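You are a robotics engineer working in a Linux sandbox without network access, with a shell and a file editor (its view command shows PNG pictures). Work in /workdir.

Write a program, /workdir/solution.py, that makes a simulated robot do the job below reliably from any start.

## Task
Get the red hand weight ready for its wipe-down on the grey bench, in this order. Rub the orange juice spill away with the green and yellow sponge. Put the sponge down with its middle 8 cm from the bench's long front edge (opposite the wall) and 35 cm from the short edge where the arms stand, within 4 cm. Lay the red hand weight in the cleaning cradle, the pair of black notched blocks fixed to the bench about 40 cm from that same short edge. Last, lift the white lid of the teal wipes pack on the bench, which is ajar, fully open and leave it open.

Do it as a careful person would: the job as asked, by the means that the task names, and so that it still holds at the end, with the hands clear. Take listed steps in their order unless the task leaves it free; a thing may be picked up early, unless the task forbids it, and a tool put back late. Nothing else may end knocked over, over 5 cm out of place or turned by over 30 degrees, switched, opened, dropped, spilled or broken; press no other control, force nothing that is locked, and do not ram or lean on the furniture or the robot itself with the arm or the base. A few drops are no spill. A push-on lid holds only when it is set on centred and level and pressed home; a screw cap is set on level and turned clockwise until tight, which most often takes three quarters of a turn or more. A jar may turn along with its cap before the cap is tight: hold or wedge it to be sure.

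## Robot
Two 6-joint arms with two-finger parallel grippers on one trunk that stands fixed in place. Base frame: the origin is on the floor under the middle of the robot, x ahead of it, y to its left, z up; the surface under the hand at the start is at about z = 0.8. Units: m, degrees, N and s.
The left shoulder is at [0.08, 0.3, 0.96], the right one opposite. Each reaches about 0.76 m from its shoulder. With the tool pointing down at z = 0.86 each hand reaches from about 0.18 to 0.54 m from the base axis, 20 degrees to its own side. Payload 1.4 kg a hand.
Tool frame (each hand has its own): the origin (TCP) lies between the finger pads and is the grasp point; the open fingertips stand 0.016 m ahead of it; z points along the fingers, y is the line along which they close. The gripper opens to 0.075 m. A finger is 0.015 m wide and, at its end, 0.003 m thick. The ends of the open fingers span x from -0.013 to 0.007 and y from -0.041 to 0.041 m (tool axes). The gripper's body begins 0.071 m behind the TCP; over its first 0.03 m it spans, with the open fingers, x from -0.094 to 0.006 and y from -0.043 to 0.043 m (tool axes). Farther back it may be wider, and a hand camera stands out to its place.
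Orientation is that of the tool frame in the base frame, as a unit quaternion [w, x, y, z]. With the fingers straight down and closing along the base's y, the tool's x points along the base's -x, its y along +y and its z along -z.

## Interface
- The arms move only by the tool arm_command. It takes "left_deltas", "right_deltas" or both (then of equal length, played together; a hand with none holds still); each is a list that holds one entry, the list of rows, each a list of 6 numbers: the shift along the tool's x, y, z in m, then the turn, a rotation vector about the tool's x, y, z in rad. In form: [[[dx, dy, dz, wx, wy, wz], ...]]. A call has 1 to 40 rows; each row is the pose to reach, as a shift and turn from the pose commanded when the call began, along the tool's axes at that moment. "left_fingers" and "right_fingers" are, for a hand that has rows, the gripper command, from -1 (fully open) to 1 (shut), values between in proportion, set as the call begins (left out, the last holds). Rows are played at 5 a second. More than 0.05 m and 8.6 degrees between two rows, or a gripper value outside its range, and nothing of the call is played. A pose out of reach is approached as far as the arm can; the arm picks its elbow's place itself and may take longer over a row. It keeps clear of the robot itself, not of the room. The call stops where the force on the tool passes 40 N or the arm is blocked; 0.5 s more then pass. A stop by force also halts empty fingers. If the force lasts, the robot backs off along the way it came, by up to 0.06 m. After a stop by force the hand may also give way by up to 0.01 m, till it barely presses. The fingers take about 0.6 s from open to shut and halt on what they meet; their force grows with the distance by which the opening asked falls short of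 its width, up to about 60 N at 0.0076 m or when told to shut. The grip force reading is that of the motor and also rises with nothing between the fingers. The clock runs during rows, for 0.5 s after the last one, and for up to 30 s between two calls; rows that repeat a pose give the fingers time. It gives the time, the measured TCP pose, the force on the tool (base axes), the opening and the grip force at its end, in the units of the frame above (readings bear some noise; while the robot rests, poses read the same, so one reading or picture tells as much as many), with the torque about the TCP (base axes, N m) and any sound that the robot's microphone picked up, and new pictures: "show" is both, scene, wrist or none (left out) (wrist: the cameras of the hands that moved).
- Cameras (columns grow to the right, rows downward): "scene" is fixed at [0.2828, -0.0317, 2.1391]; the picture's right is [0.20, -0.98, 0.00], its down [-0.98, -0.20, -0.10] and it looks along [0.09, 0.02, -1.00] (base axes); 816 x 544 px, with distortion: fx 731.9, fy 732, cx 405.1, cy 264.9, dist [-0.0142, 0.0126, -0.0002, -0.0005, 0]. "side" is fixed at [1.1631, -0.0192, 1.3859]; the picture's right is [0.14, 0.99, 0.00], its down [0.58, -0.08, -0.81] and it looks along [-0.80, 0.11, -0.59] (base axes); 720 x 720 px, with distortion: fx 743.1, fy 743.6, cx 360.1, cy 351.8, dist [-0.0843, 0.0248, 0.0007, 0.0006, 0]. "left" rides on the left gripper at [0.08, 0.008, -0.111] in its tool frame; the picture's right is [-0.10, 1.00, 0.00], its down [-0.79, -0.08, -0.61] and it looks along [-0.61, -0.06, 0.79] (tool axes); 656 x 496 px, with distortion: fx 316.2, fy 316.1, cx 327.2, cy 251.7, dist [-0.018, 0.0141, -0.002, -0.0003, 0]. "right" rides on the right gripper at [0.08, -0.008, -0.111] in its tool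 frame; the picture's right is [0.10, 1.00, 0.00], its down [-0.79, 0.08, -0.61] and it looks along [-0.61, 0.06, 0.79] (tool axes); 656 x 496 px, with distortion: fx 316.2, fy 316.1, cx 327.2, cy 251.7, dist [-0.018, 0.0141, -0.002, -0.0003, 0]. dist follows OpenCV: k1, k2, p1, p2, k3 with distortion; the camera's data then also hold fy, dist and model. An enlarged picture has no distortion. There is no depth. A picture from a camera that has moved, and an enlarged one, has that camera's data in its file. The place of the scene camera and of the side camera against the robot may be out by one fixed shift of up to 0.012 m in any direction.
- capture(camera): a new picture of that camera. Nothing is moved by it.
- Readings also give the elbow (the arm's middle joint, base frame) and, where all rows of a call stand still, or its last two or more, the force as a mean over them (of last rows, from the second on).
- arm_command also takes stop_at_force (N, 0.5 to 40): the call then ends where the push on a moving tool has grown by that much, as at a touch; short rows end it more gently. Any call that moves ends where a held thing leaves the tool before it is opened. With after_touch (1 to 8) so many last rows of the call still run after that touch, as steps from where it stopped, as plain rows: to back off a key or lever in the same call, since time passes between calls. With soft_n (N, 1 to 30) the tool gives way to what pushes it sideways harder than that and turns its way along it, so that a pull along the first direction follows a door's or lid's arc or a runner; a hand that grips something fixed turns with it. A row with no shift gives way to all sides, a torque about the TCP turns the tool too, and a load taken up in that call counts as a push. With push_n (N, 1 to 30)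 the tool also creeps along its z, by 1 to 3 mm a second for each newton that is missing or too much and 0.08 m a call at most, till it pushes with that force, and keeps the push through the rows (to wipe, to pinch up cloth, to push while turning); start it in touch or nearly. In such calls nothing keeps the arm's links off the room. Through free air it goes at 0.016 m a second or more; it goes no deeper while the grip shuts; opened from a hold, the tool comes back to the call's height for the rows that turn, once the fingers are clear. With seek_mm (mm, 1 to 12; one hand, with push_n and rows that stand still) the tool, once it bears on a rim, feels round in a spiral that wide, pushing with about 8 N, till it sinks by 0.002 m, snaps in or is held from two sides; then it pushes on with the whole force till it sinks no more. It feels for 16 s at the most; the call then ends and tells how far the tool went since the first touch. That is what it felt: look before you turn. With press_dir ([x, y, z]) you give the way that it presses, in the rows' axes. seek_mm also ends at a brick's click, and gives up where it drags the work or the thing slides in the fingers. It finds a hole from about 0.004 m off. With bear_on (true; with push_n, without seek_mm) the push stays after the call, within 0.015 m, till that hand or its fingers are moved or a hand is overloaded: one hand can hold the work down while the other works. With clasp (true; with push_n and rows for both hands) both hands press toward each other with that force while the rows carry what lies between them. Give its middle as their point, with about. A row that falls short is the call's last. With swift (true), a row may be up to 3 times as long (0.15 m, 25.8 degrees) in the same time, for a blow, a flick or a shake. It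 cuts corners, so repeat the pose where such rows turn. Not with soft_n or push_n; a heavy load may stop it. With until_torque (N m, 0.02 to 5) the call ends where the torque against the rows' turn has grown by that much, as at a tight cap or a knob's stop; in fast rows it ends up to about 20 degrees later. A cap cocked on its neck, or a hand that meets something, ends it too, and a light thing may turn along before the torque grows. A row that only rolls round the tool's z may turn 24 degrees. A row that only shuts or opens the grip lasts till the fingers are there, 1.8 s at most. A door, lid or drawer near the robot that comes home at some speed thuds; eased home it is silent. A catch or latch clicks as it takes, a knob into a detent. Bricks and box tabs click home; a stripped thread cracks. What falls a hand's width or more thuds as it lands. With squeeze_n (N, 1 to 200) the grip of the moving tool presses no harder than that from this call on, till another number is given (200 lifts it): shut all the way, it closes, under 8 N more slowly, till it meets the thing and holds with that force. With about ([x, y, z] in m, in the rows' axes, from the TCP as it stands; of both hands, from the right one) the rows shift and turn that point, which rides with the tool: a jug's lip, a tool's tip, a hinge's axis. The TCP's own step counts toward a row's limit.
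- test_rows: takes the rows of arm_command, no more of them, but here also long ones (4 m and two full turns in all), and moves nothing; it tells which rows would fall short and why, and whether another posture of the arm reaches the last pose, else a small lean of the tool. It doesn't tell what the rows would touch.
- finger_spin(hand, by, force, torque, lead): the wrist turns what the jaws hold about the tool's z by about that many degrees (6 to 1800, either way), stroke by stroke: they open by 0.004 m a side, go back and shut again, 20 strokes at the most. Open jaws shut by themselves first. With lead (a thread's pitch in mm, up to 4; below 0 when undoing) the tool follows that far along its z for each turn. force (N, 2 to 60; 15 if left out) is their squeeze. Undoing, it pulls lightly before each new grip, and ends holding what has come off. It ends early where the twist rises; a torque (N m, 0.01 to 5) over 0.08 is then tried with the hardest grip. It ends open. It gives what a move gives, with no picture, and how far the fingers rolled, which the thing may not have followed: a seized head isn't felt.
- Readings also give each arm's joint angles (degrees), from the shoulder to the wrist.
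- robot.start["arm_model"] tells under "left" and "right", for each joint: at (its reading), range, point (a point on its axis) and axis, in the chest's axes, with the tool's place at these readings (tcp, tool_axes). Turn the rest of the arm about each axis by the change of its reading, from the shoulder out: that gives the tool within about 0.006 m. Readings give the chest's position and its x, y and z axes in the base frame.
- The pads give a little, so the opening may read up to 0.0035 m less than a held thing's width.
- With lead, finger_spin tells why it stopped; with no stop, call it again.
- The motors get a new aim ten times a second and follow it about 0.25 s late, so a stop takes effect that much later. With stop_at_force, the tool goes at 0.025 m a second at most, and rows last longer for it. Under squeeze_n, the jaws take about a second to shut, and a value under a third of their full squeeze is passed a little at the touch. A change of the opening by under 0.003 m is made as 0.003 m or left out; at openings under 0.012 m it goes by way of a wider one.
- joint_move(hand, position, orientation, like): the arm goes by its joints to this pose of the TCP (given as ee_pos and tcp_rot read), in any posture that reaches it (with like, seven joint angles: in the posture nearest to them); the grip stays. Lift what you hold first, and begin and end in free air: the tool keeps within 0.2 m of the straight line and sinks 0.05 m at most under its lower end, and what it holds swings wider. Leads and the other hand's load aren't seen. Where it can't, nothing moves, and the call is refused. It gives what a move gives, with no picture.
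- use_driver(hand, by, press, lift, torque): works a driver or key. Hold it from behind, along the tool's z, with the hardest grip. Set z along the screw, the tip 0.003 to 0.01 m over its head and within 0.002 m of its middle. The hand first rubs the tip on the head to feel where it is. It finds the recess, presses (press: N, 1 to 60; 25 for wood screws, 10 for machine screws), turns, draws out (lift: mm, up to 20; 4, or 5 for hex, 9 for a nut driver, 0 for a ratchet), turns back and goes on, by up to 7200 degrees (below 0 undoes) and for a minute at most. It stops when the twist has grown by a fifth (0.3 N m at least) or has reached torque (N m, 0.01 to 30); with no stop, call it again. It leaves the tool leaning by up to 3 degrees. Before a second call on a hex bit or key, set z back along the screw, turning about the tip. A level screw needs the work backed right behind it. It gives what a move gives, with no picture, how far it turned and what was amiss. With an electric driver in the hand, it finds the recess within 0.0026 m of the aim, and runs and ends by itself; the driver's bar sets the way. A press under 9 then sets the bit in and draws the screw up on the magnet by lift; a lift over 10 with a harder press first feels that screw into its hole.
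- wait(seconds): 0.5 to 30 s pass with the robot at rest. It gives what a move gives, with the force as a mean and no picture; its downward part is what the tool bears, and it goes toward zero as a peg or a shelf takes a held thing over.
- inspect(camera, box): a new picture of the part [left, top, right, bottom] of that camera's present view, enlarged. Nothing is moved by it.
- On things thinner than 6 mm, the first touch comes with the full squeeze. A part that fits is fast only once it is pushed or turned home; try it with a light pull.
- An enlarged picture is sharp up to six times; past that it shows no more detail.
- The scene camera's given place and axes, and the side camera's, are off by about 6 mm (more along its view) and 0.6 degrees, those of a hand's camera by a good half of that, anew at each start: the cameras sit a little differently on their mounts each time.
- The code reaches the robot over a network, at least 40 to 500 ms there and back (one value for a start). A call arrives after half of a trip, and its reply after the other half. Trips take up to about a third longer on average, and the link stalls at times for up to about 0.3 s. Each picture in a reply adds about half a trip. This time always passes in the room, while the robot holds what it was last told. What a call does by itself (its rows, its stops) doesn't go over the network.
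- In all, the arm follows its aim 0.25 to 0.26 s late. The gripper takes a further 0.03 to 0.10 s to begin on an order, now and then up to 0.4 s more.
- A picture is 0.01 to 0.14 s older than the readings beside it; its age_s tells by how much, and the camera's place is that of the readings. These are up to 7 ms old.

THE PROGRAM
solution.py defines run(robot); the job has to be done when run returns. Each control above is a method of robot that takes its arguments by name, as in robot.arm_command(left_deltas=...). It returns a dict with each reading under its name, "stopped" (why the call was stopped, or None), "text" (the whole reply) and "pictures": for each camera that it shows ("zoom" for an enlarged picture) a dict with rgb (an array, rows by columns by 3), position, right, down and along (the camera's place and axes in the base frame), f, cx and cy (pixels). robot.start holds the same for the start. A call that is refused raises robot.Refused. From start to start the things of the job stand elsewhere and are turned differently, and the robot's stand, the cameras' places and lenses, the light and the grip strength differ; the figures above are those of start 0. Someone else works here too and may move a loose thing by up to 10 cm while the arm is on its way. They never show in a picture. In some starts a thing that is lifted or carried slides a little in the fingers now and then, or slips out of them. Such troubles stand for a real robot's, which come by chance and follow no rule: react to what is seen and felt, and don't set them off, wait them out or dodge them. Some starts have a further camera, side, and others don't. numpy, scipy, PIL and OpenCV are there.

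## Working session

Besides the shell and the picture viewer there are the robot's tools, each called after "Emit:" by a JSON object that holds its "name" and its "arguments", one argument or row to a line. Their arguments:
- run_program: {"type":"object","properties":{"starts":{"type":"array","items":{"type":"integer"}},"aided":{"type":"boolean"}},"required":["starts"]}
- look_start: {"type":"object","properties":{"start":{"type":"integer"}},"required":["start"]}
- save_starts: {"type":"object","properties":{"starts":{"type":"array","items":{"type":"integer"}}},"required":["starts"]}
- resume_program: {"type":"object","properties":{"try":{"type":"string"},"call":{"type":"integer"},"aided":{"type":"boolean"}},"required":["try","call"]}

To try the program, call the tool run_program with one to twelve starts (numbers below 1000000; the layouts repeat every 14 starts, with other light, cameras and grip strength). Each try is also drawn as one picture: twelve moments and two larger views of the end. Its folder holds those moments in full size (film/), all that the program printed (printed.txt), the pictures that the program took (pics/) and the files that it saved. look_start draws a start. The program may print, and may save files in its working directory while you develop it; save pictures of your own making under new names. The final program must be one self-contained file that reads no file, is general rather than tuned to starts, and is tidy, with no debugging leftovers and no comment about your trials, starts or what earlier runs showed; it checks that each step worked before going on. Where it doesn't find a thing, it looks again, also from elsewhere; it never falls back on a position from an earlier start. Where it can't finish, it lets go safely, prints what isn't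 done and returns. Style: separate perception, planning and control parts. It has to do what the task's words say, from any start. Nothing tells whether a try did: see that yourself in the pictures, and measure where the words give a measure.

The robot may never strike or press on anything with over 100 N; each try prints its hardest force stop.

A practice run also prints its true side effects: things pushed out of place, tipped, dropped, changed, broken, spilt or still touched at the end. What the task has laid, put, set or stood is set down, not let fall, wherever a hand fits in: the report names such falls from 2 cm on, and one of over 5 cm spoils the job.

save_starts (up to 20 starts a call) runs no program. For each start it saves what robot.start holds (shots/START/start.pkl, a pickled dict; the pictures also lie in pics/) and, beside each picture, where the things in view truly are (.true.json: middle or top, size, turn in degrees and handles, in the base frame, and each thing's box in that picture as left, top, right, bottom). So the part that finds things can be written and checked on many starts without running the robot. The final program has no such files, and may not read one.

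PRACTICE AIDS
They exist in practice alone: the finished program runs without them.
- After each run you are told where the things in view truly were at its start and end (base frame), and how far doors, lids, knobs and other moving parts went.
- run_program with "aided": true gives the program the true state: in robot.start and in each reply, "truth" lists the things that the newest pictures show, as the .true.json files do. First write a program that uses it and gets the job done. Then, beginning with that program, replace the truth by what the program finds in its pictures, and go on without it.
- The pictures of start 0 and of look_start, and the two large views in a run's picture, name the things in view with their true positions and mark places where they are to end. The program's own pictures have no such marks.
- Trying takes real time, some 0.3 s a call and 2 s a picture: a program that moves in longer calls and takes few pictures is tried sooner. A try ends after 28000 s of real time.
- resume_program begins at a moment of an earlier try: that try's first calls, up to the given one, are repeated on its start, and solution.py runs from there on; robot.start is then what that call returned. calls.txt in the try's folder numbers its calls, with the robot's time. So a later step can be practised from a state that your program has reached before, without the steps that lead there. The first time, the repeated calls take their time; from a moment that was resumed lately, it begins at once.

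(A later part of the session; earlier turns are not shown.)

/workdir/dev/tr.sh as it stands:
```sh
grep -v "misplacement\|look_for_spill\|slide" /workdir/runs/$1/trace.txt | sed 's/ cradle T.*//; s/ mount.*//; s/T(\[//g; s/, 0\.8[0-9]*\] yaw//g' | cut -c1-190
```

Emit:
{"name": "run_program", "arguments": {
  "starts": [81,93,107,121,95,109,96,110,91,105,90,94]
}}

```text
start 81: the program ran to its end; ended at 192 s after 97 calls; force stops 0; side effects: none; picture: runs/035_start81/film.png
truly, at the start (base frame, m): sponge middle [0.52, 0.125, 0.816]; hand weight middle [0.442, 0.274, 0.826], turned -168.0 degrees; right cleaning cradle top [0.73, -0.06, 0.804], turned 90.0 degrees; bench wipes pack lid middle [0.487, -0.045, 0.873], turned to 30.0 degrees (shut 0.0, open 150.0); paper cup middle [0.41, -0.33, 0.856], turned 90.0 degrees; dial middle [0.53, -0.33, 0.848], turned to 0.0 degrees (shut 0.0, open 355.0); kitchen timer middle [0.53, -0.33, 0.817], turned -180.0 degrees; wet wipe middle [0.48, -0.045, 0.834], its own corners [[0.498, 0.035, 0.833], [0.462, 0.035, 0.834], [0.462, -0.125, 0.834], [0.498, -0.125, 0.833]], 39% lying open; wipes pack middle [0.48, -0.045, 0.823], turned 180.0 degrees; right bench drawer middle [0.627, 0.17, 0.66], slid to 0.0 (shut 0.0, open 0.36)
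truly, at the end (base frame, m): sponge middle [0.681, 0.265, 0.816]; cleaning bench top top [1.03, -0.04, 0.8], turned 90.0 degrees; hand weight middle [0.726, -0.058, 0.833], turned -178.0 degrees; right cleaning cradle top [0.73, -0.06, 0.804], turned 90.0 degrees; bench wipes pack lid middle [0.554, -0.045, 0.865], turned to 150.0 degrees (shut 0.0, open 150.0); paper cup middle [0.41, -0.33, 0.856], turned 90.0 degrees; dial middle [0.53, -0.33, 0.848], turned to 0.0 degrees (shut 0.0, open 355.0); kitchen timer middle [0.53, -0.33, 0.817], turned -180.0 degrees; wet wipe middle [0.481, -0.045, 0.834], its own corners [[0.499, 0.035, 0.833], [0.463, 0.035, 0.834], [0.463, -0.125, 0.834], [0.499, -0.125, 0.833]], 39% lying open; wipes pack middle [0.481, -0.045, 0.823], turned -180.0 degrees
truly, parts that move: bench wipes pack lid turns from 0 (shut) to 150 (open) degrees: 30 at the start, 30 to 150 on the way, 150 at the end; dial turns from 0 (shut) to 355 (open) degrees: 0 at the start, 0 to 0 on the way, 0 at the end; right bench drawer slides from 0 (shut) to 360 (open) mm: 0 at the start, 0 to 0 on the way, 0 at the end; kitchen scale tare button slides from 0 (shut) to 2 (open) mm: -0 at the start, -0 to -0 on the way, -0 at the end
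All done.
calls 97 real 575

start 93: the program ran to its end; ended at 200 s after 90 calls; force stops 0; side effects: none; picture: runs/035_start93/film.png
truly, at the start (base frame, m): sponge middle [0.386, 0.164, 0.816]; hand weight middle [0.42, 0.05, 0.826], turned 90.0 degrees; right cleaning cradle top [0.68, -0.16, 0.804], turned 90.0 degrees; bench wipes pack lid middle [0.437, -0.145, 0.873], turned to 30.0 degrees (shut 0.0, open 150.0); paper cup middle [0.36, -0.43, 0.856], turned 90.0 degrees; dial middle [0.48, -0.43, 0.848], turned to 0.0 degrees (shut 0.0, open 355.0); wet wipe middle [0.43, -0.145, 0.834], its own corners [[0.448, -0.065, 0.833], [0.412, -0.065, 0.834], [0.412, -0.225, 0.834], [0.448, -0.225, 0.833]], 39% lying open; kitchen timer middle [0.48, -0.43, 0.817], turned -180.0 degrees; wipes pack middle [0.43, -0.145, 0.823], turned 180.0 degrees; kitchen scale tare button middle [0.745, -0.314, 0.819], slid to -0.0 (shut 0.0, open 0.002); right bench drawer middle [0.577, 0.07, 0.66], slid to 0.0 (shut 0.0, open 0.36); kitchen scale middle [0.8, -0.4, 0.809], turned 180.0 degrees
truly, at the end (base frame, m): sponge middle [0.637, 0.166, 0.816]; hand weight middle [0.679, -0.163, 0.832], turned 179.0 degrees; right cleaning cradle top [0.68, -0.16, 0.804], turned 90.0 degrees; bench wipes pack lid middle [0.504, -0.145, 0.865], turned to 150.0 degrees (shut 0.0, open 150.0); paper cup middle [0.36, -0.43, 0.856], turned 90.0 degrees; wet wipe middle [0.432, -0.145, 0.834], its own corners [[0.45, -0.065, 0.833], [0.414, -0.065, 0.834], [0.414, -0.225, 0.834], [0.45, -0.225, 0.833]], 39% lying open; dial middle [0.48, -0.43, 0.848], turned to 0.0 degrees (shut 0.0, open 355.0); wipes pack middle [0.431, -0.145, 0.823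], turned 180.0 degrees; kitchen timer middle [0.48, -0.43, 0.817], turned -180.0 degrees
truly, parts that move: bench wipes pack lid turns from 0 (shut) to 150 (open) degrees: 30 at the start, 30 to 150 on the way, 150 at the end; dial turns from 0 (shut) to 355 (open) degrees: 0 at the start, 0 to 0 on the way, 0 at the end; kitchen scale tare button slides from 0 (shut) to 2 (open) mm: -0 at the start, -0 to -0 on the way, -0 at the end; right bench drawer slides from 0 (shut) to 360 (open) mm: 0 at the start, 0 to 0 on the way, 0 at the end
All done.
calls 90 real 576

start 107: the program ran to its end; ended at 266 s after 115 calls; force stops 0; side effects: none; picture: runs/035_start107/film.png
truly, at the start (base frame, m): sponge middle [0.386, 0.164, 0.816]; hand weight middle [0.42, 0.05, 0.826], turned 90.0 degrees; right cleaning cradle top [0.68, -0.16, 0.804], turned 90.0 degrees; bench wipes pack lid middle [0.437, -0.145, 0.873], turned to 30.0 degrees (shut 0.0, open 150.0); paper cup middle [0.36, -0.43, 0.856], turned 90.0 degrees; dial middle [0.48, -0.43, 0.848], turned to 0.0 degrees (shut 0.0, open 355.0); wet wipe middle [0.43, -0.145, 0.834], its own corners [[0.448, -0.065, 0.833], [0.412, -0.065, 0.834], [0.412, -0.225, 0.834], [0.448, -0.225, 0.833]], 39% lying open; wipes pack middle [0.43, -0.145, 0.823], turned 180.0 degrees; kitchen timer middle [0.48, -0.43, 0.817], turned -180.0 degrees; kitchen scale tare button middle [0.745, -0.314, 0.819], slid to -0.0 (shut 0.0, open 0.002); right bench drawer middle [0.577, 0.07, 0.66], slid to 0.0 (shut 0.0, open 0.36); kitchen scale middle [0.8, -0.4, 0.809], turned 180.0 degrees
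truly, at the end (base frame, m): sponge middle [0.636, 0.166, 0.816]; hand weight middle [0.678, -0.159, 0.832], turned 180.0 degrees; right cleaning cradle top [0.68, -0.16, 0.804], turned 90.0 degrees; bench wipes pack lid middle [0.504, -0.145, 0.865], turned to 150.0 degrees (shut 0.0, open 150.0); paper cup middle [0.36, -0.43, 0.856], turned 90.0 degrees; wet wipe middle [0.432, -0.145, 0.834], its own corners [[0.45, -0.065, 0.833], [0.414, -0.065, 0.834], [0.414, -0.225, 0.834], [0.45, -0.225, 0.833]], 39% lying open; dial middle [0.48, -0.43, 0.848], turned to 0.0 degrees (shut 0.0, open 355.0); wipes pack middle [0.432, -0.145, 0.823], turned -180.0 degrees; kitchen timer middle [0.48, -0.43, 0.817], turned -180.0 degrees
truly, parts that move: bench wipes pack lid turns from 0 (shut) to 150 (open) degrees: 30 at the start, 30 to 150 on the way, 150 at the end; dial turns from 0 (shut) to 355 (open) degrees: 0 at the start, 0 to 0 on the way, 0 at the end; kitchen scale tare button slides from 0 (shut) to 2 (open) mm: -0 at the start, -0 to -0 on the way, -0 at the end; right bench drawer slides from 0 (shut) to 360 (open) mm: 0 at the start, 0 to 0 on the way, 0 at the end
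Setback: the weight is not where it was seen
All done.
calls 115 real 722

start 121: the program ran to its end; ended at 206 s after 91 calls; force stops 0; side effects: none; picture: runs/035_start121/film.png
truly, at the start (base frame, m): sponge middle [0.386, 0.164, 0.816]; cleaning bench top top [0.98, -0.14, 0.8], turned 90.0 degrees; hand weight middle [0.42, 0.05, 0.826], turned 90.0 degrees; right cleaning cradle top [0.68, -0.16, 0.804], turned 90.0 degrees; bench wipes pack lid middle [0.437, -0.145, 0.873], turned to 30.0 degrees (shut 0.0, open 150.0); paper cup middle [0.36, -0.43, 0.856], turned 90.0 degrees; dial middle [0.48, -0.43, 0.848], turned to 0.0 degrees (shut 0.0, open 355.0); wet wipe middle [0.43, -0.145, 0.834], its own corners [[0.448, -0.065, 0.833], [0.412, -0.065, 0.834], [0.412, -0.225, 0.834], [0.448, -0.225, 0.833]], 39% lying open; kitchen timer middle [0.48, -0.43, 0.817], turned -180.0 degrees; wipes pack middle [0.43, -0.145, 0.823], turned 180.0 degrees; kitchen scale tare button middle [0.745, -0.314, 0.819], slid to -0.0 (shut 0.0, open 0.002); right bench drawer middle [0.577, 0.07, 0.66], slid to 0.0 (shut 0.0, open 0.36); kitchen scale middle [0.8, -0.4, 0.809], turned 180.0 degrees
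truly, at the end (base frame, m): sponge middle [0.638, 0.158, 0.816]; cleaning bench top top [0.98, -0.14, 0.8], turned 90.0 degrees; hand weight middle [0.684, -0.161, 0.833], turned -180.0 degrees; right cleaning cradle top [0.68, -0.16, 0.804], turned 90.0 degrees; bench wipes pack lid middle [0.516, -0.145, 0.865], turned to 150.0 degrees (shut 0.0, open 150.0); paper cup middle [0.36, -0.43, 0.856], turned 90.0 degrees; dial middle [0.48, -0.43, 0.848], turned to 0.0 degrees (shut 0.0, open 355.0); wet wipe middle [0.443, -0.145, 0.834], its own corners [[0.462, -0.065, 0.833], [0.426, -0.065, 0.834], [0.425, -0.225, 0.834], [0.461, -0.225, 0.833]], 39% lying open; wipes pack middle [0.443, -0.145, 0.823], turned 180.0 degrees; kitchen timer middle [0.48, -0.43, 0.817], turned -180.0 degrees
truly, parts that move: bench wipes pack lid turns from 0 (shut) to 150 (open) degrees: 30 at the start, 30 to 150 on the way, 150 at the end; dial turns from 0 (shut) to 355 (open) degrees: 0 at the start, 0 to 0 on the way, 0 at the end; kitchen scale tare button slides from 0 (shut) to 2 (open) mm: -0 at the start, -0 to -0 on the way, -0 at the end; right bench drawer slides from 0 (shut) to 360 (open) mm: 0 at the start, 0 to 0 on the way, 0 at the end; middle bench drawer slides from 0 (shut) to 360 (open) mm: 0 at the start, 0 to 0 on the way, 0 at the end
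All done.
calls 91 real 571

start 95: the program ran to its end; ended at 224 s after 104 calls; force stops 0; side effects: none; picture: runs/035_start95/film.png
truly, at the start (base frame, m): sponge middle [0.52, 0.125, 0.816]; hand weight middle [0.442, 0.274, 0.826], turned -168.0 degrees; right cleaning cradle top [0.73, -0.06, 0.804], turned 90.0 degrees; bench wipes pack lid middle [0.487, -0.045, 0.873], turned to 30.0 degrees (shut 0.0, open 150.0); paper cup middle [0.41, -0.33, 0.856], turned 90.0 degrees; dial middle [0.53, -0.33, 0.848], turned to 0.0 degrees (shut 0.0, open 355.0); kitchen timer middle [0.53, -0.33, 0.817], turned -180.0 degrees; wet wipe middle [0.48, -0.045, 0.834], its own corners [[0.498, 0.035, 0.833], [0.462, 0.035, 0.834], [0.462, -0.125, 0.834], [0.498, -0.125, 0.833]], 39% lying open; wipes pack middle [0.48, -0.045, 0.823], turned 180.0 degrees; right bench drawer middle [0.627, 0.17, 0.66], slid to 0.0 (shut 0.0, open 0.36)
truly, at the end (base frame, m): sponge middle [0.686, 0.26, 0.816]; cleaning bench top top [1.03, -0.04, 0.8], turned 90.0 degrees; hand weight middle [0.73, -0.055, 0.832], turned 180.0 degrees; right cleaning cradle top [0.73, -0.06, 0.804], turned 90.0 degrees; bench wipes pack lid middle [0.554, -0.045, 0.865], turned to 150.0 degrees (shut 0.0, open 150.0); paper cup middle [0.41, -0.33, 0.856], turned 90.0 degrees; dial middle [0.53, -0.33, 0.848], turned to 0.0 degrees (shut 0.0, open 355.0); kitchen timer middle [0.53, -0.33, 0.817], turned -180.0 degrees; wet wipe middle [0.481, -0.045, 0.834], its own corners [[0.499, 0.035, 0.833], [0.463, 0.035, 0.834], [0.463, -0.125, 0.834], [0.499, -0.125, 0.833]], 39% lying open; wipes pack middle [0.481, -0.045, 0.823], turned 180.0 degrees
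truly, parts that move: bench wipes pack lid turns from 0 (shut) to 150 (open) degrees: 30 at the start, 30 to 150 on the way, 150 at the end; dial turns from 0 (shut) to 355 (open) degrees: 0 at the start, 0 to 0 on the way, 0 at the end; right bench drawer slides from 0 (shut) to 360 (open) mm: 0 at the start, 0 to 0 on the way, 0 at the end; kitchen scale tare button slides from 0 (shut) to 2 (open) mm: -0 at the start, -0 to -0 on the way, -0 at the end
Setback: the sponge can't be reached
All done.
calls 104 real 622

start 109: the program ran to its end; ended at 274 s after 111 calls; force stops 0; side effects: none; picture: runs/035_start109/film.png
truly, at the start (base frame, m): sponge middle [0.52, 0.125, 0.816]; hand weight middle [0.442, 0.274, 0.826], turned -168.0 degrees; right cleaning cradle top [0.73, -0.06, 0.804], turned 90.0 degrees; bench wipes pack lid middle [0.487, -0.045, 0.873], turned to 30.0 degrees (shut 0.0, open 150.0); paper cup middle [0.41, -0.33, 0.856], turned 90.0 degrees; dial middle [0.53, -0.33, 0.848], turned to 0.0 degrees (shut 0.0, open 355.0); kitchen timer middle [0.53, -0.33, 0.817], turned -180.0 degrees; wet wipe middle [0.48, -0.045, 0.834], its own corners [[0.498, 0.035, 0.833], [0.462, 0.035, 0.834], [0.462, -0.125, 0.834], [0.498, -0.125, 0.833]], 39% lying open; wipes pack middle [0.48, -0.045, 0.823], turned 180.0 degrees; right bench drawer middle [0.627, 0.17, 0.66], slid to 0.0 (shut 0.0, open 0.36)
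truly, at the end (base frame, m): sponge middle [0.684, 0.263, 0.816]; cleaning bench top top [1.03, -0.04, 0.8], turned 90.0 degrees; hand weight middle [0.73, -0.057, 0.832], turned -180.0 degrees; right cleaning cradle top [0.73, -0.06, 0.804], turned 90.0 degrees; bench wipes pack lid middle [0.556, -0.045, 0.865], turned to 150.0 degrees (shut 0.0, open 150.0); paper cup middle [0.41, -0.33, 0.856], turned 90.0 degrees; dial middle [0.53, -0.33, 0.848], turned to 0.0 degrees (shut 0.0, open 355.0); kitchen timer middle [0.53, -0.33, 0.817], turned -180.0 degrees; wet wipe middle [0.483, -0.045, 0.834], its own corners [[0.501, 0.035, 0.833], [0.465, 0.034, 0.834], [0.466, -0.125, 0.834], [0.502, -0.125, 0.833]], 40% lying open; wipes pack middle [0.483, -0.045, 0.823], turned -180.0 degrees
truly, parts that move: bench wipes pack lid turns from 0 (shut) to 150 (open) degrees: 30 at the start, 30 to 150 on the way, 150 at the end; dial turns from 0 (shut) to 355 (open) degrees: 0 at the start, 0 to 0 on the way, 0 at the end; right bench drawer slides from 0 (shut) to 360 (open) mm: 0 at the start, 0 to 0 on the way, 0 at the end; kitchen scale tare button slides from 0 (shut) to 2 (open) mm: -0 at the start, -0 to -0 on the way, -0 at the end
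Setback: the sponge can't be reached
All done.
calls 111 real 773

start 96: the program ran to its end; ended at 286 s after 121 calls; force stops 0; side effects: none; picture: runs/035_start96/film.png
truly, at the start (base frame, m): sponge middle [0.416, 0.246, 0.816]; hand weight middle [0.406, 0.086, 0.826], turned -78.0 degrees; right cleaning cradle top [0.73, -0.11, 0.804], turned 90.0 degrees; bench wipes pack lid middle [0.487, -0.095, 0.873], turned to 30.0 degrees (shut 0.0, open 150.0); paper cup middle [0.41, -0.38, 0.856], turned 90.0 degrees; dial middle [0.53, -0.38, 0.848], turned to 0.0 degrees (shut 0.0, open 355.0); kitchen timer middle [0.53, -0.38, 0.817], turned -180.0 degrees; wet wipe middle [0.48, -0.095, 0.834], its own corners [[0.498, -0.015, 0.833], [0.462, -0.015, 0.834], [0.462, -0.175, 0.834], [0.498, -0.175, 0.833]], 39% lying open; wipes pack middle [0.48, -0.095, 0.823], turned 180.0 degrees; right bench drawer middle [0.627, 0.12, 0.66], slid to 0.0 (shut 0.0, open 0.36)
truly, at the end (base frame, m): sponge middle [0.68, 0.206, 0.816]; hand weight middle [0.734, -0.12, 0.833], turned -1.0 degrees; right cleaning cradle top [0.73, -0.11, 0.804], turned 90.0 degrees; bench wipes pack lid middle [0.555, -0.094, 0.865], turned to 150.0 degrees (shut 0.0, open 150.0); paper cup middle [0.41, -0.38, 0.856], turned 90.0 degrees; dial middle [0.53, -0.38, 0.848], turned to 0.0 degrees (shut 0.0, open 355.0); kitchen timer middle [0.53, -0.38, 0.817], turned -180.0 degrees; wet wipe middle [0.483, -0.095, 0.834], its own corners [[0.5, -0.015, 0.833], [0.464, -0.015, 0.834], [0.465, -0.175, 0.834], [0.501, -0.175, 0.833]], 40% lying open; wipes pack middle [0.482, -0.095, 0.823], turned -179.0 degrees
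truly, parts that move: bench wipes pack lid turns from 0 (shut) to 150 (open) degrees: 30 at the start, 30 to 150 on the way, 150 at the end; dial turns from 0 (shut) to 355 (open) degrees: 0 at the start, 0 to 0 on the way, 0 at the end; right bench drawer slides from 0 (shut) to 360 (open) mm: 0 at the start, 0 to 0 on the way, 0 at the end; kitchen scale tare button slides from 0 (shut) to 2 (open) mm: -0 at the start, -0 to -0 on the way, -0 at the end
Setback: the weight has been moved
All done.
calls 121 real 941

start 110: the program ran to its end; ended at 170 s after 81 calls; force stops 0; side effects: none; picture: runs/035_start110/film.png
truly, at the start (base frame, m): sponge middle [0.416, 0.246, 0.816]; hand weight middle [0.406, 0.086, 0.826], turned -78.0 degrees; right cleaning cradle top [0.73, -0.11, 0.804], turned 90.0 degrees; bench wipes pack lid middle [0.487, -0.095, 0.873], turned to 30.0 degrees (shut 0.0, open 150.0); paper cup middle [0.41, -0.38, 0.856], turned 90.0 degrees; dial middle [0.53, -0.38, 0.848], turned to 0.0 degrees (shut 0.0, open 355.0); kitchen timer middle [0.53, -0.38, 0.817], turned -180.0 degrees; wet wipe middle [0.48, -0.095, 0.834], its own corners [[0.498, -0.015, 0.833], [0.462, -0.015, 0.834], [0.462, -0.175, 0.834], [0.498, -0.175, 0.833]], 39% lying open; wipes pack middle [0.48, -0.095, 0.823], turned 180.0 degrees; right bench drawer middle [0.627, 0.12, 0.66], slid to 0.0 (shut 0.0, open 0.36)
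truly, at the end (base frame, m): sponge middle [0.69, 0.217, 0.816]; hand weight middle [0.73, -0.119, 0.832], turned 0.0 degrees; right cleaning cradle top [0.73, -0.11, 0.804], turned 90.0 degrees; bench wipes pack lid middle [0.554, -0.095, 0.865], turned to 150.0 degrees (shut 0.0, open 150.0); paper cup middle [0.41, -0.38, 0.856], turned 90.0 degrees; dial middle [0.53, -0.38, 0.848], turned to 0.0 degrees (shut 0.0, open 355.0); kitchen timer middle [0.53, -0.38, 0.817], turned -180.0 degrees; wet wipe middle [0.481, -0.095, 0.834], its own corners [[0.499, -0.015, 0.833], [0.463, -0.015, 0.834], [0.464, -0.175, 0.834], [0.5, -0.175, 0.833]], 39% lying open; wipes pack middle [0.481, -0.095, 0.823], turned -180.0 degrees
truly, parts that move: bench wipes pack lid turns from 0 (shut) to 150 (open) degrees: 30 at the start, 30 to 150 on the way, 150 at the end; dial turns from 0 (shut) to 355 (open) degrees: 0 at the start, 0 to 0 on the way, 0 at the end; right bench drawer slides from 0 (shut) to 360 (open) mm: 0 at the start, 0 to 0 on the way, 0 at the end; kitchen scale tare button slides from 0 (shut) to 2 (open) mm: -0 at the start, -0 to -0 on the way, -0 at the end
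All done.
calls 81 real 525

start 91: the program ran to its end; ended at 428 s after 183 calls; force stops 0; side effects: none; picture: runs/035_start91/film.png
truly, at the start (base frame, m): sponge middle [0.47, 0.136, 0.816]; hand weight middle [0.362, 0.151, 0.826], turned -174.0 degrees; right cleaning cradle top [0.68, -0.11, 0.804], turned 90.0 degrees; bench wipes pack lid middle [0.437, -0.095, 0.873], turned to 30.0 degrees (shut 0.0, open 150.0); dial middle [0.48, -0.38, 0.848], turned to 0.0 degrees (shut 0.0, open 355.0); kitchen timer middle [0.48, -0.38, 0.817], turned -180.0 degrees; paper cup middle [0.36, -0.38, 0.856], turned 90.0 degrees; wet wipe middle [0.43, -0.095, 0.834], its own corners [[0.448, -0.015, 0.833], [0.412, -0.015, 0.834], [0.412, -0.175, 0.834], [0.448, -0.175, 0.833]], 39% lying open; wipes pack middle [0.43, -0.095, 0.823], turned 180.0 degrees; kitchen scale tare button middle [0.745, -0.264, 0.819], slid to -0.0 (shut 0.0, open 0.002); kitchen scale middle [0.8, -0.35, 0.809], turned 180.0 degrees; right bench drawer middle [0.577, 0.12, 0.66], slid to 0.0 (shut 0.0, open 0.36)
truly, at the end (base frame, m): sponge middle [0.633, 0.215, 0.816]; hand weight middle [0.68, -0.105, 0.832], turned -1.0 degrees; right cleaning cradle top [0.68, -0.11, 0.804], turned 90.0 degrees; bench wipes pack lid middle [0.505, -0.095, 0.865], turned to 150.0 degrees (shut 0.0, open 150.0); paper cup middle [0.36, -0.38, 0.856], turned 90.0 degrees; dial middle [0.48, -0.38, 0.848], turned to 0.0 degrees (shut 0.0, open 355.0); kitchen timer middle [0.48, -0.38, 0.817], turned -180.0 degrees; wet wipe middle [0.433, -0.095, 0.834], its own corners [[0.451, -0.015, 0.833], [0.416, -0.015, 0.834], [0.415, -0.175, 0.834], [0.451, -0.175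, 0.833]], 40% lying open; wipes pack middle [0.433, -0.095, 0.823], turned 180.0 degrees
truly, parts that move: bench wipes pack lid turns from 0 (shut) to 150 (open) degrees: 30 at the start, 30 to 150 on the way, 150 at the end; dial turns from 0 (shut) to 355 (open) degrees: 0 at the start, 0 to 0 on the way, 0 at the end; kitchen scale tare button slides from 0 (shut) to 2 (open) mm: -0 at the start, -0 to -0 on the way, -0 at the end; right bench drawer slides from 0 (shut) to 360 (open) mm: 0 at the start, 0 to 0 on the way, 0 at the end
Setback: the sponge can't be reached
Setback: stopped in row 7 (right hand): the held thing left the tool; the comma
Setback: stopped in row 12 (right hand): the held thing left the tool; the comm
All done.
calls 183 real 1030

start 105: the program ran to its end; ended at 172 s after 73 calls; force stops 0; side effects: none; picture: runs/035_start105/film.png
truly, at the start (base frame, m): sponge middle [0.47, 0.136, 0.816]; cleaning bench top top [0.98, -0.09, 0.8], turned 90.0 degrees; hand weight middle [0.362, 0.151, 0.826], turned -174.0 degrees; right cleaning cradle top [0.68, -0.11, 0.804], turned 90.0 degrees; bench wipes pack lid middle [0.437, -0.095, 0.873], turned to 30.0 degrees (shut 0.0, open 150.0); dial middle [0.48, -0.38, 0.848], turned to 0.0 degrees (shut 0.0, open 355.0); kitchen timer middle [0.48, -0.38, 0.817], turned -180.0 degrees; paper cup middle [0.36, -0.38, 0.856], turned 90.0 degrees; wet wipe middle [0.43, -0.095, 0.834], its own corners [[0.448, -0.015, 0.833], [0.412, -0.015, 0.834], [0.412, -0.175, 0.834], [0.448, -0.175, 0.833]], 39% lying open; wipes pack middle [0.43, -0.095, 0.823], turned 180.0 degrees; kitchen scale tare button middle [0.745, -0.264, 0.819], slid to -0.0 (shut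 0.0, open 0.002); kitchen scale middle [0.8, -0.35, 0.809], turned 180.0 degrees; right bench drawer middle [0.577, 0.12, 0.66], slid to 0.0 (shut 0.0, open 0.36)
truly, at the end (base frame, m): sponge middle [0.631, 0.208, 0.816]; cleaning bench top top [0.98, -0.09, 0.8], turned 90.0 degrees; hand weight middle [0.68, -0.108, 0.832], turned 180.0 degrees; right cleaning cradle top [0.68, -0.11, 0.804], turned 90.0 degrees; bench wipes pack lid middle [0.506, -0.095, 0.865], turned to 150.0 degrees (shut 0.0, open 150.0); paper cup middle [0.36, -0.38, 0.856], turned 90.0 degrees; dial middle [0.48, -0.38, 0.848], turned to 0.0 degrees (shut 0.0, open 355.0); kitchen timer middle [0.48, -0.38, 0.817], turned -180.0 degrees; wet wipe middle [0.434, -0.095, 0.834], its own corners [[0.452, -0.015, 0.833], [0.416, -0.015, 0.834], [0.415, -0.175, 0.834], [0.451, -0.175, 0.833]], 39% lying open; wipes pack middle [0.434, -0.095, 0.823], turned 180.0 degrees
truly, parts that move: bench wipes pack lid turns from 0 (shut) to 150 (open) degrees: 30 at the start, 30 to 150 on the way, 150 at the end; dial turns from 0 (shut) to 355 (open) degrees: 0 at the start, 0 to 0 on the way, 0 at the end; kitchen scale tare button slides from 0 (shut) to 2 (open) mm: -0 at the start, -0 to -0 on the way, -0 at the end; right bench drawer slides from 0 (shut) to 360 (open) mm: 0 at the start, 0 to 0 on the way, 0 at the end
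All done.
calls 73 real 423

start 90: the program ran to its end; ended at 267 s after 118 calls; force stops 0; side effects: none; picture: runs/035_start90/film.png
truly, at the start (base frame, m): sponge middle [0.673, 0.244, 0.816]; cleaning bench top top [1.03, -0.09, 0.8], turned 90.0 degrees; hand weight middle [0.431, 0.118, 0.826], turned 36.0 degrees; right cleaning cradle top [0.73, -0.11, 0.804], turned 90.0 degrees; bench wipes pack lid middle [0.487, -0.095, 0.873], turned to 30.0 degrees (shut 0.0, open 150.0); paper cup middle [0.41, -0.38, 0.856], turned 90.0 degrees; dial middle [0.53, -0.38, 0.848], turned to 0.0 degrees (shut 0.0, open 355.0); kitchen timer middle [0.53, -0.38, 0.817], turned -180.0 degrees; wet wipe middle [0.48, -0.095, 0.834], its own corners [[0.498, -0.015, 0.833], [0.462, -0.015, 0.834], [0.462, -0.175, 0.834], [0.498, -0.175, 0.833]], 39% lying open; wipes pack middle [0.48, -0.095, 0.823], turned 180.0 degrees; right bench drawer middle [0.627, 0.12, 0.66], slid to 0.0 (shut 0.0, open 0.36)
truly, at the end (base frame, m): sponge middle [0.694, 0.22, 0.816]; cleaning bench top top [1.03, -0.09, 0.8], turned 90.0 degrees; hand weight middle [0.73, -0.116, 0.832], turned 1.0 degrees; right cleaning cradle top [0.73, -0.11, 0.804], turned 90.0 degrees; bench wipes pack lid middle [0.555, -0.095, 0.865], turned to 150.0 degrees (shut 0.0, open 150.0); paper cup middle [0.41, -0.38, 0.856], turned 90.0 degrees; dial middle [0.53, -0.38, 0.848], turned to 0.0 degrees (shut 0.0, open 355.0); kitchen timer middle [0.53, -0.38, 0.817], turned -180.0 degrees; wet wipe middle [0.483, -0.095, 0.834], its own corners [[0.501, -0.015, 0.833], [0.465, -0.015, 0.834], [0.465, -0.175, 0.834], [0.501, -0.175, 0.833]], 42% lying open; wipes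 pack middle [0.483, -0.095, 0.823], turned -180.0 degrees
truly, parts that move: bench wipes pack lid turns from 0 (shut) to 150 (open) degrees: 30 at the start, 30 to 150 on the way, 150 at the end; dial turns from 0 (shut) to 355 (open) degrees: 0 at the start, 0 to 0 on the way, 0 at the end; right bench drawer slides from 0 (shut) to 360 (open) mm: 0 at the start, 0 to 0 on the way, 0 at the end; middle bench drawer slides from 0 (shut) to 360 (open) mm: 0 at the start, 0 to 0 on the way, 0 at the end; kitchen scale tare button slides from 0 (shut) to 2 (open) mm: -0 at the start, -0 to -0 on the way, -0 at the end
Setback: stopped in row 7 (right hand): the held thing left the tool; the comma
All done.
calls 118 real 707

start 94: the program ran to its end; ended at 218 s after 104 calls; force stops 0; side effects: none; picture: runs/035_start94/film.png
truly, at the start (base frame, m): sponge middle [0.68, 0.262, 0.816]; hand weight middle [0.476, 0.274, 0.826], turned 13.0 degrees; right cleaning cradle top [0.73, -0.06, 0.804], turned 90.0 degrees; bench wipes pack lid middle [0.487, -0.045, 0.873], turned to 30.0 degrees (shut 0.0, open 150.0); paper cup middle [0.41, -0.33, 0.856], turned 90.0 degrees; dial middle [0.53, -0.33, 0.848], turned to 0.0 degrees (shut 0.0, open 355.0); kitchen timer middle [0.53, -0.33, 0.817], turned -180.0 degrees; wet wipe middle [0.48, -0.045, 0.834], its own corners [[0.498, 0.035, 0.833], [0.462, 0.035, 0.834], [0.462, -0.125, 0.834], [0.498, -0.125, 0.833]], 39% lying open; wipes pack middle [0.48, -0.045, 0.823], turned 180.0 degrees; right bench drawer middle [0.627, 0.17, 0.66], slid to 0.0 (shut 0.0, open 0.36)
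truly, at the end (base frame, m): sponge middle [0.687, 0.258, 0.816]; hand weight middle [0.726, -0.058, 0.833], turned 0.0 degrees; right cleaning cradle top [0.73, -0.06, 0.804], turned 90.0 degrees; bench wipes pack lid middle [0.555, -0.044, 0.865], turned to 150.0 degrees (shut 0.0, open 150.0); paper cup middle [0.41, -0.33, 0.856], turned 90.0 degrees; dial middle [0.53, -0.33, 0.848], turned to 0.0 degrees (shut 0.0, open 355.0); kitchen timer middle [0.53, -0.33, 0.817], turned -180.0 degrees; wet wipe middle [0.483, -0.045, 0.834], its own corners [[0.5, 0.035, 0.833], [0.464, 0.034, 0.834], [0.465, -0.126, 0.834], [0.501, -0.125, 0.833]], 40% lying open; wipes pack middle [0.483, -0.045, 0.823], turned -179.0 degrees
truly, parts that move: bench wipes pack lid turns from 0 (shut) to 150 (open) degrees: 30 at the start, 30 to 150 on the way, 150 at the end; dial turns from 0 (shut) to 355 (open) degrees: 0 at the start, 0 to 0 on the way, 0 at the end; right bench drawer slides from 0 (shut) to 360 (open) mm: 0 at the start, 0 to 0 on the way, 0 at the end; kitchen scale tare button slides from 0 (shut) to 2 (open) mm: -0 at the start, -0 to -0 on the way, -0 at the end; middle bench drawer slides from 0 (shut) to 360 (open) mm: 0 at the start, 0 to 0 on the way, 0 at the end
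All done.
calls 104 real 605
```

```bash
cd /workdir; for r in 95 91 96 107; do echo "== $r"; sh dev/tr.sh 035_start$r | grep -v "check_landed\|measure_\|grasp p" | cut -c1-150; done
```

```text
== 95
   [3] survey sponge 0.522, 0.132 173) weight 0.446, 0.284 101) pack 0.478, -0.038 89)
[3|7s] use_sponge
   [7] sight err [5.6 0.4 1.2] [-2.3 -7.5 -1.2]
Setback: the sponge can't be reached
   [9] survey sponge 0.522, 0.132 173) weight 0.446, 0.284 101) pack 0.478, -0.038 89)
[9|25s] use_sponge
[9|25s] bring_weight left .
   [13] sight err [ 0.7 19.8  7.1] [-0.3 -6.5 -1.1]
   [16] sight err [ 2.8 18.4  4.5] [ 0.6 -5.4 -1. ]
   [16] approach Plan(0.95 t35 l0) q [ 4. 33. 99. 47. 35. 80.] tilt 35
   [26] survey sponge 0.522, 0.132 173) weight 0.39, 0.144 71) pack 0.478, -0.038 89)
[26|67s] use_sponge
   [30] sight err [3.6 0.2 8.1] [-1.4 -6.9 -0.7]
   [33] sight err [ 5.4 -1.9 11.7] [-1.4 -6.6 -0. ]
   [33] approach Plan(0.33 t0.0 l0.0) q [-22.  29. 118. -10.  -6.  -6.] tilt 50
   [36] sight err [ 5.2  1.  13.1] [-1.5 -6.1 -0.4]
   register failed
   [43] sight err [ 4.4  0.  13.5] [-1.5 -5.9 -0.6]
   register failed
   [50] sight err [ 4.9  0.7 13.6] [-1.4 -5.8 -0.6]
   register failed
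[54|110s] wipe left 4
   [66] survey sponge 0.691, 0.266 2) weight 0.39, 0.144 71) pack 0.478, -0.038 89)
[67|151s] cradle_weight
[67|151s] bring_weight right .
   [71] sight err [-5.7  8.9  3. ] [ 0.1  0.  -5. ]
   [74] sight err [-7.1  9.6  1.8] [-0.4 -0.3 -4.6]
   [74] approach Plan(0.65 t35 l12) q [ 46.  54.  65.  33. -26. -20.] tilt 37
   [86] survey sponge 0.691, 0.265 2) weight 0.73, -0.051 89) pack 0.478, -0.038 89)
[87|196s] open_lid
   [91] sight err [-0.4 25.5  5.4] [ 2.7 -0.8 -6.8]
   [94] sight err [-2.5 24.3  6. ] [ 3.1 -0.4 -6.3]
   [102] survey sponge 0.691, 0.266 2) weight 0.73, -0.051 89) pack 0.479, -0.038 89)
All done.
calls 104 real 622
== 91
   [3] survey sponge 0.476, 0.138 62) weight 0.366, 0.152 97) pack 0.437, -0.097 90)
[3|7s] use_sponge
[3|7s] bring_weight left .
   [7] sight err [3.5 2.4 5. ] [-1.3 -2.   0.3]
   [10] sight err [3.5 1.9 4.8] [-1.6 -2.2  0.3]
   [10] approach Plan(0.97 t26 l0) q [-22.  19. 119.  31.  22.  59.] tilt 26
   [19] survey sponge 0.476, 0.138 62) weight 0.347, 0.091 71) pack 0.437, -0.097 90)
[19|54s] use_sponge
   [23] sight err [13.2 -7.  -6.5] [-1.2 -1.6  0.4]
   [27] sight err [  9.5   1.1 -10. ] [-0.4 -1.9  0.9]
   [31] sight err [13.2 -9.4 -5.9] [-0.5 -1.4  0.7]
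Setback: the sponge can't be reached
   [33] survey sponge 0.476, 0.138 62) weight 0.347, 0.091 71) pack 0.437, -0.097 90)
[33|93s] use_sponge
[33|93s] bring_weight left .
   [37] sight err [ 6.3 -0.4  4.1] [-1.4 -1.1  0.2]
   [40] sight err [ 5.3 -0.2  4.2] [-1.6 -1.3  0.4]
   [40] approach Plan(0.98 t26 l0) q [-31.  24. 112.  40.  25.  76.] tilt 26
   [49] survey sponge 0.476, 0.138 62) weight 0.344, 0.094 71) pack 0.437, -0.097 90)
[49|136s] use_sponge
   [53] sight err [14.9 -6.  -5.5] [-1.3 -0.9  0.1]
   [56] sight err [13.4 -5.6 -3. ] [-1.3 -0.9  0. ]
   [56] approach Plan(0.72 t0.0 l0.0 turn) q [-26.  28. 104.  34.  -0.   2.] tilt 15
   [63] survey sponge 0.5, 0.132 98) weight 0.344, 0.094 71) pack 0.437, -0.097 90)
[63|167s] use_sponge
   [67] sight err [ 7.1 -6.2 -5.3] [-2.7 -2.3  0.6]
   [71] sight err [ 6.1 -5.9 -3.2] [-3.5 -2.6  0.9]
   [71] approach Plan(0.86 t0.0 l0.0) q [-7. 40. 91. 37. 45. 70.] tilt 50
   [74] sight err [ 5.7 -5.5 -2.9] [-3.6 -2.7  0.8]
[78|192s] wipe left 4
   [90] survey sponge 0.641, 0.219 172) weight 0.344, 0.094 71) pack 0.437, -0.097 90)
[91|236s] cradle_weight
[91|236s] bring_weight right .
   [95] sight err [10.4 -9.5 -7.2] [-2.6 -1.   2. ]
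   [99] sight err [10.9 -9.4 -8.4] [-3.1 -1.2  2.1]
   [99] approach Plan(0.80 t35 l12) q [ 49.  36.  97.  14. -24.  -9.] tilt 37
   STOP 103 stopped in row 7 (right hand): the held thing left the tool; the commanded pose is now the measured one
Setback: stopped in row 7 (right hand): the held thing left the tool; the commanded pose is now the measured one
   [108] survey sponge 0.641, 0.219 172) weight 0.35, 0.094 71) pack 0.437, -0.097 90)
[109|273s] cradle_weight
[109|273s] bring_weight right .
   [113] sight err [10.2 -8.7 -7.4] [-2.8 -1.2  2. ]
   [116] sight err [11.  -9.6 -7.6] [-3.  -1.2  2.1]
   [116] approach Plan(0.80 t35 l12) q [ 48.  36.  96.  15. -24.  -9.] tilt 37
   STOP 120 stopped in row 12 (right hand): the held thing left the tool; the commanded pose is now the measured one
Setback: stopped in row 12 (right hand): the held thing left the tool; the commanded pose is now the measured one
   [125] survey sponge 0.641, 0.219 172) weight 0.476, 0.127 86) pack 0.437, -0.097 90)
[126|310s] cradle_weight
[126|310s] bring_weight left .
   [130] sight err [3.8 4.8 4.9] [-1.9 -2.2  0. ]
   [134] sight err [5.5 4.4 4. ] [-1.3 -2.   0.4]
   [134] approach Plan(0.95 t35 l0) q [-16.  42.  84.  48.  34.  76.] tilt 35
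   [144] survey sponge 0.641, 0.219 172) weight 0.344, 0.091 72) pack 0.437, -0.097 90)
[145|354s] cradle_weight
[145|354s] bring_weight right .
   [149] sight err [10.1 -9.3 -7. ] [-2.7 -1.3  1.9]
   [152] sight err [10.8 -9.4 -7.8] [-2.9 -1.2  2.2]
   [152] approach Plan(0.80 t35 l12) q [ 48.  35.  98.  14. -24. -10.] tilt 37
   [163] survey sponge 0.641, 0.219 172) weight 0.693, -0.107 90) pack 0.437, -0.097 90)
[164|397s] open_lid
   [168] sight err [ 21.5 -13.2 -12.5] [-3.6 -1.   2.8]
   [171] sight err [ 20.7 -14.6 -13. ] [-3.9 -1.   3.1]
   [181] survey sponge 0.641, 0.219 172) weight 0.693, -0.107 90) pack 0.439, -0.097 90)
All done.
calls 183 real 1030
== 96
   [3] survey sponge 0.412, 0.253 109) weight 0.402, 0.089 13) pack 0.479, -0.095 90)
[3|7s] use_sponge
   [7] sight err [ 0.7 -2.1 -4.9] [-4.5 -0.9  2. ]
   [10] sight err [-1.9 -1.2 -4.9] [-4.4 -0.5  2.1]
   [10] approach Plan(0.34 t0.0 l0.0) q [  8.  21. 120.  31.  40.  78.] tilt 45
   [14] sight err [-2.  -1.7 -3.4] [-4.5 -0.3  2. ]
   STOP 20 stopped in row 4 (left hand): the held thing left the tool; the commanded pose is now the measured one
[21|47s] wipe left 4
[27|76s] wipe left 6
[33|98s] wipe left 8
   [45] survey sponge 0.692, 0.225 172) weight 0.402, 0.089 13) pack 0.479, -0.095 90)
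[46|135s] use_sponge
   [50] sight err [ 6.6  7.8 -9.6] [-3.  -1.6  1.4]
   [53] sight err [ 6.3  8.  -7.8] [-2.4 -2.   1.4]
   [53] approach Plan(0.86 t0.0 l0.0) q [-8. 52. 75.  6.  0.  3.] tilt 50
   [56] sight err [ 6.   8.1 -6.7] [-2.2 -2.2  1.4]
   STOP 61 stopped in row 2 (left hand): the held thing left the tool; the commanded pose is now the measured one
[62|160s] wipe left 4
   [74] survey sponge 0.679, 0.214 172) weight 0.402, 0.089 13) pack 0.479, -0.095 90)
[75|198s] cradle_weight
[75|198s] bring_weight right .
Setback: the weight has been moved
   [80] survey sponge 0.679, 0.214 172) weight 0.426, 0.143 8) pack 0.479, -0.095 90)
[81|211s] cradle_weight
[81|211s] bring_weight right .
   [85] sight err [-5.4 -3.4 -3.6] [ 1.2  1.9 -3.2]
   [89] sight err [-7.  -1.6 -3.7] [ 1.3  2.3 -3. ]
   [89] approach Plan(0.67 t35 l12) q [52. 52. 69. 24. 17. 39.] tilt 37
   [99] survey sponge 0.679, 0.214 172) weight 0.739, -0.116 90) pack 0.479, -0.095 90)
[100|252s] open_lid
   [104] sight err [ 8.   3.2 -8.6] [ 2.4  1.8 -3.9]
   [108] sight err [ 7.1  4.3 -8.2] [ 2.8  2.2 -3.2]
   [119] survey sponge 0.679, 0.214 172) weight 0.739, -0.116 90) pack 0.481, -0.094 91)
All done.
calls 121 real 941
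== 107
   [3] survey sponge 0.37, 0.156 62) weight 0.404, 0.044 0) pack 0.414, -0.15 90)
[3|6s] use_sponge
[3|6s] bring_weight right .
   register failed
   register failed
   register failed
   register failed
Setback: the weight is not where it was seen
   [15] survey sponge 0.37, 0.156 62) weight 0.455, 0.05 2) pack 0.414, -0.15 90)
[15|43s] use_sponge
[15|43s] bring_weight left .
   [19] sight err [-21.9  -7.1   3. ] [-0.4  0.1 -1.3]
   [22] sight err [-21.8  -7.1   2.9] [-0.3  0.1 -1.3]
   [22] approach Plan(0.97 t26 l0) q [-33.  41.  85.  32. -15. -33.] tilt 26
   [31] survey sponge 0.37, 0.156 62) weight 0.422, 0.031 162) pack 0.414, -0.15 91)
[31|83s] use_sponge
[31|83s] bring_weight right .
   [35] sight err [-20.1  -0.9   3.3] [-1.9 -2.3  0.2]
   [38] sight err [-22.   -1.    3.6] [-2.2 -2.5  0.3]
   [38] approach Plan(0.70 t17 l12) q [38. 47. 75. 39.  5. 58.] tilt 21
   [47] survey sponge 0.37, 0.156 62) weight 0.544, -0.239 97) pack 0.414, -0.15 90)
[47|126s] use_sponge
   [51] sight err [ -8.  -15.5  -5.2] [-0.2  0.2 -0.7]
   [55] sight err [-12.1  -5.2 -11.1] [0.1 0.6 0.7]
   [58] sight err [-14.3  -5.1  -9.1] [ 0.3  0.3 -0.2]
   [58] approach Plan(0.52 t0.0 l0.0) q [-35.  25. 111.  44. -35. -90.] tilt 35
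   [61] sight err [-15.2  -5.5  -7.4] [ 0.4  0.1 -0.3]
[64|154s] wipe left 4
   [76] survey sponge 0.618, 0.158 169) weight 0.544, -0.239 96) pack 0.414, -0.15 90)
[77|195s] cradle_weight
[77|195s] bring_weight right .
   [81] sight err [-19.5   1.3   4.8] [-2.2 -2.   0.4]
   [84] sight err [-19.4   3.2   5.1] [-2.3 -1.3  0.5]
   [84] approach Plan(0.79 t10 l12) q [ 4. 49. 72. 49.  7. 89.] tilt 16
   [96] survey sponge 0.618, 0.158 169) weight 0.662, -0.166 90) pack 0.414, -0.15 91)
[97|239s] open_lid
   [101] sight err [-11.6  -1.1  -1.1] [-1.6 -1.2 -1.7]
   [104] sight err [-11.3  -2.   -0.6] [-1.3 -1.1 -1.2]
   [113] survey sponge 0.618, 0.158 169) weight 0.662, -0.166 90) pack 0.416, -0.149 90)
All done.
calls 115 real 722
```

```bash
cd /workdir; grep -v "misplacement\|sight" runs/035_start96/trace.txt | sed -n 4,40p | cut -c1-200; grep -h "approach" runs/03[0-5]_*/trace.txt | sed 's/.*Plan(\([0-9.]*\).*/\1/' | sort -n | head -30 | tr '\n' ' '; ls runs/035_start95/pics | grep left.png | tr '\n' ' '; ls runs/035_start96/pics | grep zoom.png | tr '\n' ' '
```

```text
   [10] approach Plan(0.34 t0.0 l0.0) q [  8.  21. 120.  31.  40.  78.] tilt 45
   STOP 20 stopped in row 4 (left hand): the held thing left the tool; the commanded pose is now the measured one
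   [21] grasp p [0.405 0.271 0.823] F [0.8, -0.5, 0.6] w 0.0372 g 6.4 off [-0.1 -1.4 -0.1] [-0.5 -0.2  0.1]
[21|47s] wipe left 4
   [22] check_landed p [0.676 0.175 0.823] F [-5.7, 1.0, 6.5] w 0.0374 g 7.2 off [ 1.3 -2.  -0.5] [-0.3 -0.6  0.3] q [-9. 63. 52. 24. 13. 20.]
   [23] slide p [0.674 0.173 0.823] F [-15.5, -0.5, 4.2] w 0.0374 g 7.2 off [-0.6 -4.   0.3] [-0.7  0.2 -0.3]
   [24] slide p [0.682 0.169 0.823] F [-7.3, -1.1, 4.4] w 0.0374 g 6.6 off [ 0.6 -4.   0.4] [-0.6 -0.2 -0.4]
   [25] slide p [0.667 0.177 0.823] F [-9.0, -1.2, 4.8] w 0.0374 g 7.3 off [-0.5 -3.8  0.2] [-0.7  0.  -0.1]
   [27] look_for_spill (array([0.033, 0.02 ]), array([0.64 , 0.059]))
[27|76s] wipe left 6
   [28] check_landed p [0.65  0.11  0.822] F [-5.0, 3.1, 6.0] w 0.0374 g 7.5 off [-0.6 -2.5 -1.5] [-0.2 -0.  -0.4] q [-16.  60.  57.  22.  12.  18.]
   [29] slide p [0.647 0.109 0.821] F [-10.4, -0.8, 6.3] w 0.0374 g 7.5 off [-3.7 -3.8 -2.4] [-0.6  0.3 -0.4]
   [30] slide p [0.651 0.108 0.821] F [-10.4, 0.0, 5.7] w 0.0374 g 7.9 off [-2.2 -3.3 -2.3] [-0.6  1.  -0.4]
   [31] slide p [0.647 0.112 0.821] F [-8.0, -2.2, 6.0] w 0.0374 g 6.9 off [-1.  -3.  -2.3] [-0.8  0.3 -0.3]
   [33] look_for_spill (array([0.016, 0.012]), array([0.635, 0.056]))
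[33|98s] wipe left 8
   [34] check_landed p [0.644 0.104 0.819] F [5.4, -0.6, 10.2] w 0.0375 g 8.1 off [-0.8 -1.6 -3.6] [ 0.1 -0.1 -0.4] q [-17.  59.  59.  21.  11.  18.]
   [35] slide p [0.641 0.103 0.818] F [-9.7, -2.2, 7.6] w 0.0374 g 8.1 off [-4.1 -2.5 -4.6] [-0.1  1.1 -0.1]
   [36] slide p [0.642 0.103 0.818] F [-10.2, -2.1, 7.3] w 0.0374 g 8.1 off [-5.7 -1.3 -4.9] [ 0.1  1.4 -0. ]
   [37] slide p [0.64  0.104 0.818] F [-8.2, -2.7, 8.0] w 0.0374 g 7.3 off [-2.5 -3.8 -4.6] [-0.3  0.8 -0.2]
   [39] look_for_spill (array([0.016, 0.012]), array([0.635, 0.057]))
   [40] check_landed p [0.66  0.216 0.827] F [-2.4, 0.4, 3.5] w 0.0372 g 6.1 off [ 1.9 -1.2  4.4] [-0.2 -0.8 -0.3] q [-9. 53. 70. 11. -2.  4.]
   [45] survey sponge T([0.692, 0.225, 0.816] yaw 172) weight T([0.402, 0.089, 0.826] yaw 13) pack T([0.479, -0.095, 0.8] yaw 90) cradle T([0.731, -0.107, 0.8] yaw 90) goal [0.678 0.215]
   [46] look_for_spill (array([0.016, 0.012]), array([0.635, 0.057]))
[46|135s] use_sponge
   [53] approach Plan(0.86 t0.0 l0.0) q [-8. 52. 75.  6.  0.  3.] tilt 50
   STOP 61 stopped in row 2 (left hand): the held thing left the tool; the commanded pose is now the measured one
   [62] grasp p [0.672 0.227 0.828] F [-0.4, -0.3, 0.7] w 0.0374 g 6.1 off [ 2.1 -1.3  5. ] [-0.  -0.6 -0.1]
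[62|160s] wipe left 4
   [63] check_landed p [0.651 0.102 0.821] F [-1.7, 0.7, 5.4] w 0.0374 g 6.5 off [-2.4 -2.4 -1.8] [ 0.1  0.2 -0.4] q [-15.  60.  57.  21.  24.  25.]
   [64] slide p [0.648 0.102 0.82 ] F [-3.4, -1.4, 4.4] w 0.0374 g 6.4 off [-5.6 -2.3 -2.6] [ 0.1  1.  -0.5]
   [65] slide p [0.65 0.1  0.82] F [-9.9, 0.0, 3.3] w 0.0374 g 6.8 off [-5.2 -2.6 -2.8] [-0.1  1.2 -0.3]
   [66] slide p [0.646 0.105 0.82 ] F [-8.6, -0.5, 4.3] w 0.0374 g 6.1 off [-5.  -1.5 -2.7] [ 0.   0.9 -0.5]
   [68] look_for_spill clean
   [69] check_landed p [0.654 0.217 0.824] F [-3.7, 0.0, 4.5] w 0.0374 g 6.1 off [-1.3 -0.1  1.1] [ 0.4 -0.1 -0.3] q [-9. 49. 80.  3. -1.  2.]
   [74] survey sponge T([0.679, 0.214, 0.816] yaw 172) weight T([0.402, 0.089, 0.826] yaw 13) pack T([0.479, -0.095, 0.8] yaw 90) cradle T([0.731, -0.107, 0.8] yaw 90) goal [0.678 0.215]
   [75] look_for_spill clean
0.15 0.21 0.21 0.21 0.24 0.25 0.26 0.26 0.29 0.32 0.33 0.33 0.34 0.38 0.40 0.43 0.45 0.46 0.47 0.47 0.48 0.48 0.48 0.49 0.49 0.49 0.49 0.50 0.50 0.51 000_left.png 009_left.png 017_left.png 020_left.png 039_left.png 042_left.png 045_left.png 049_left.png 053_left.png 058_left.png 061_left.png 064_left.png 035_zoom.png 044_zoom.png 053_zoom.png 061_zoom.png 087_zoom.png 096_zoom.png 102_zoom.png 116_zoom.png 122_zoom.png 143_zoom.png 144_zoom.png 
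```

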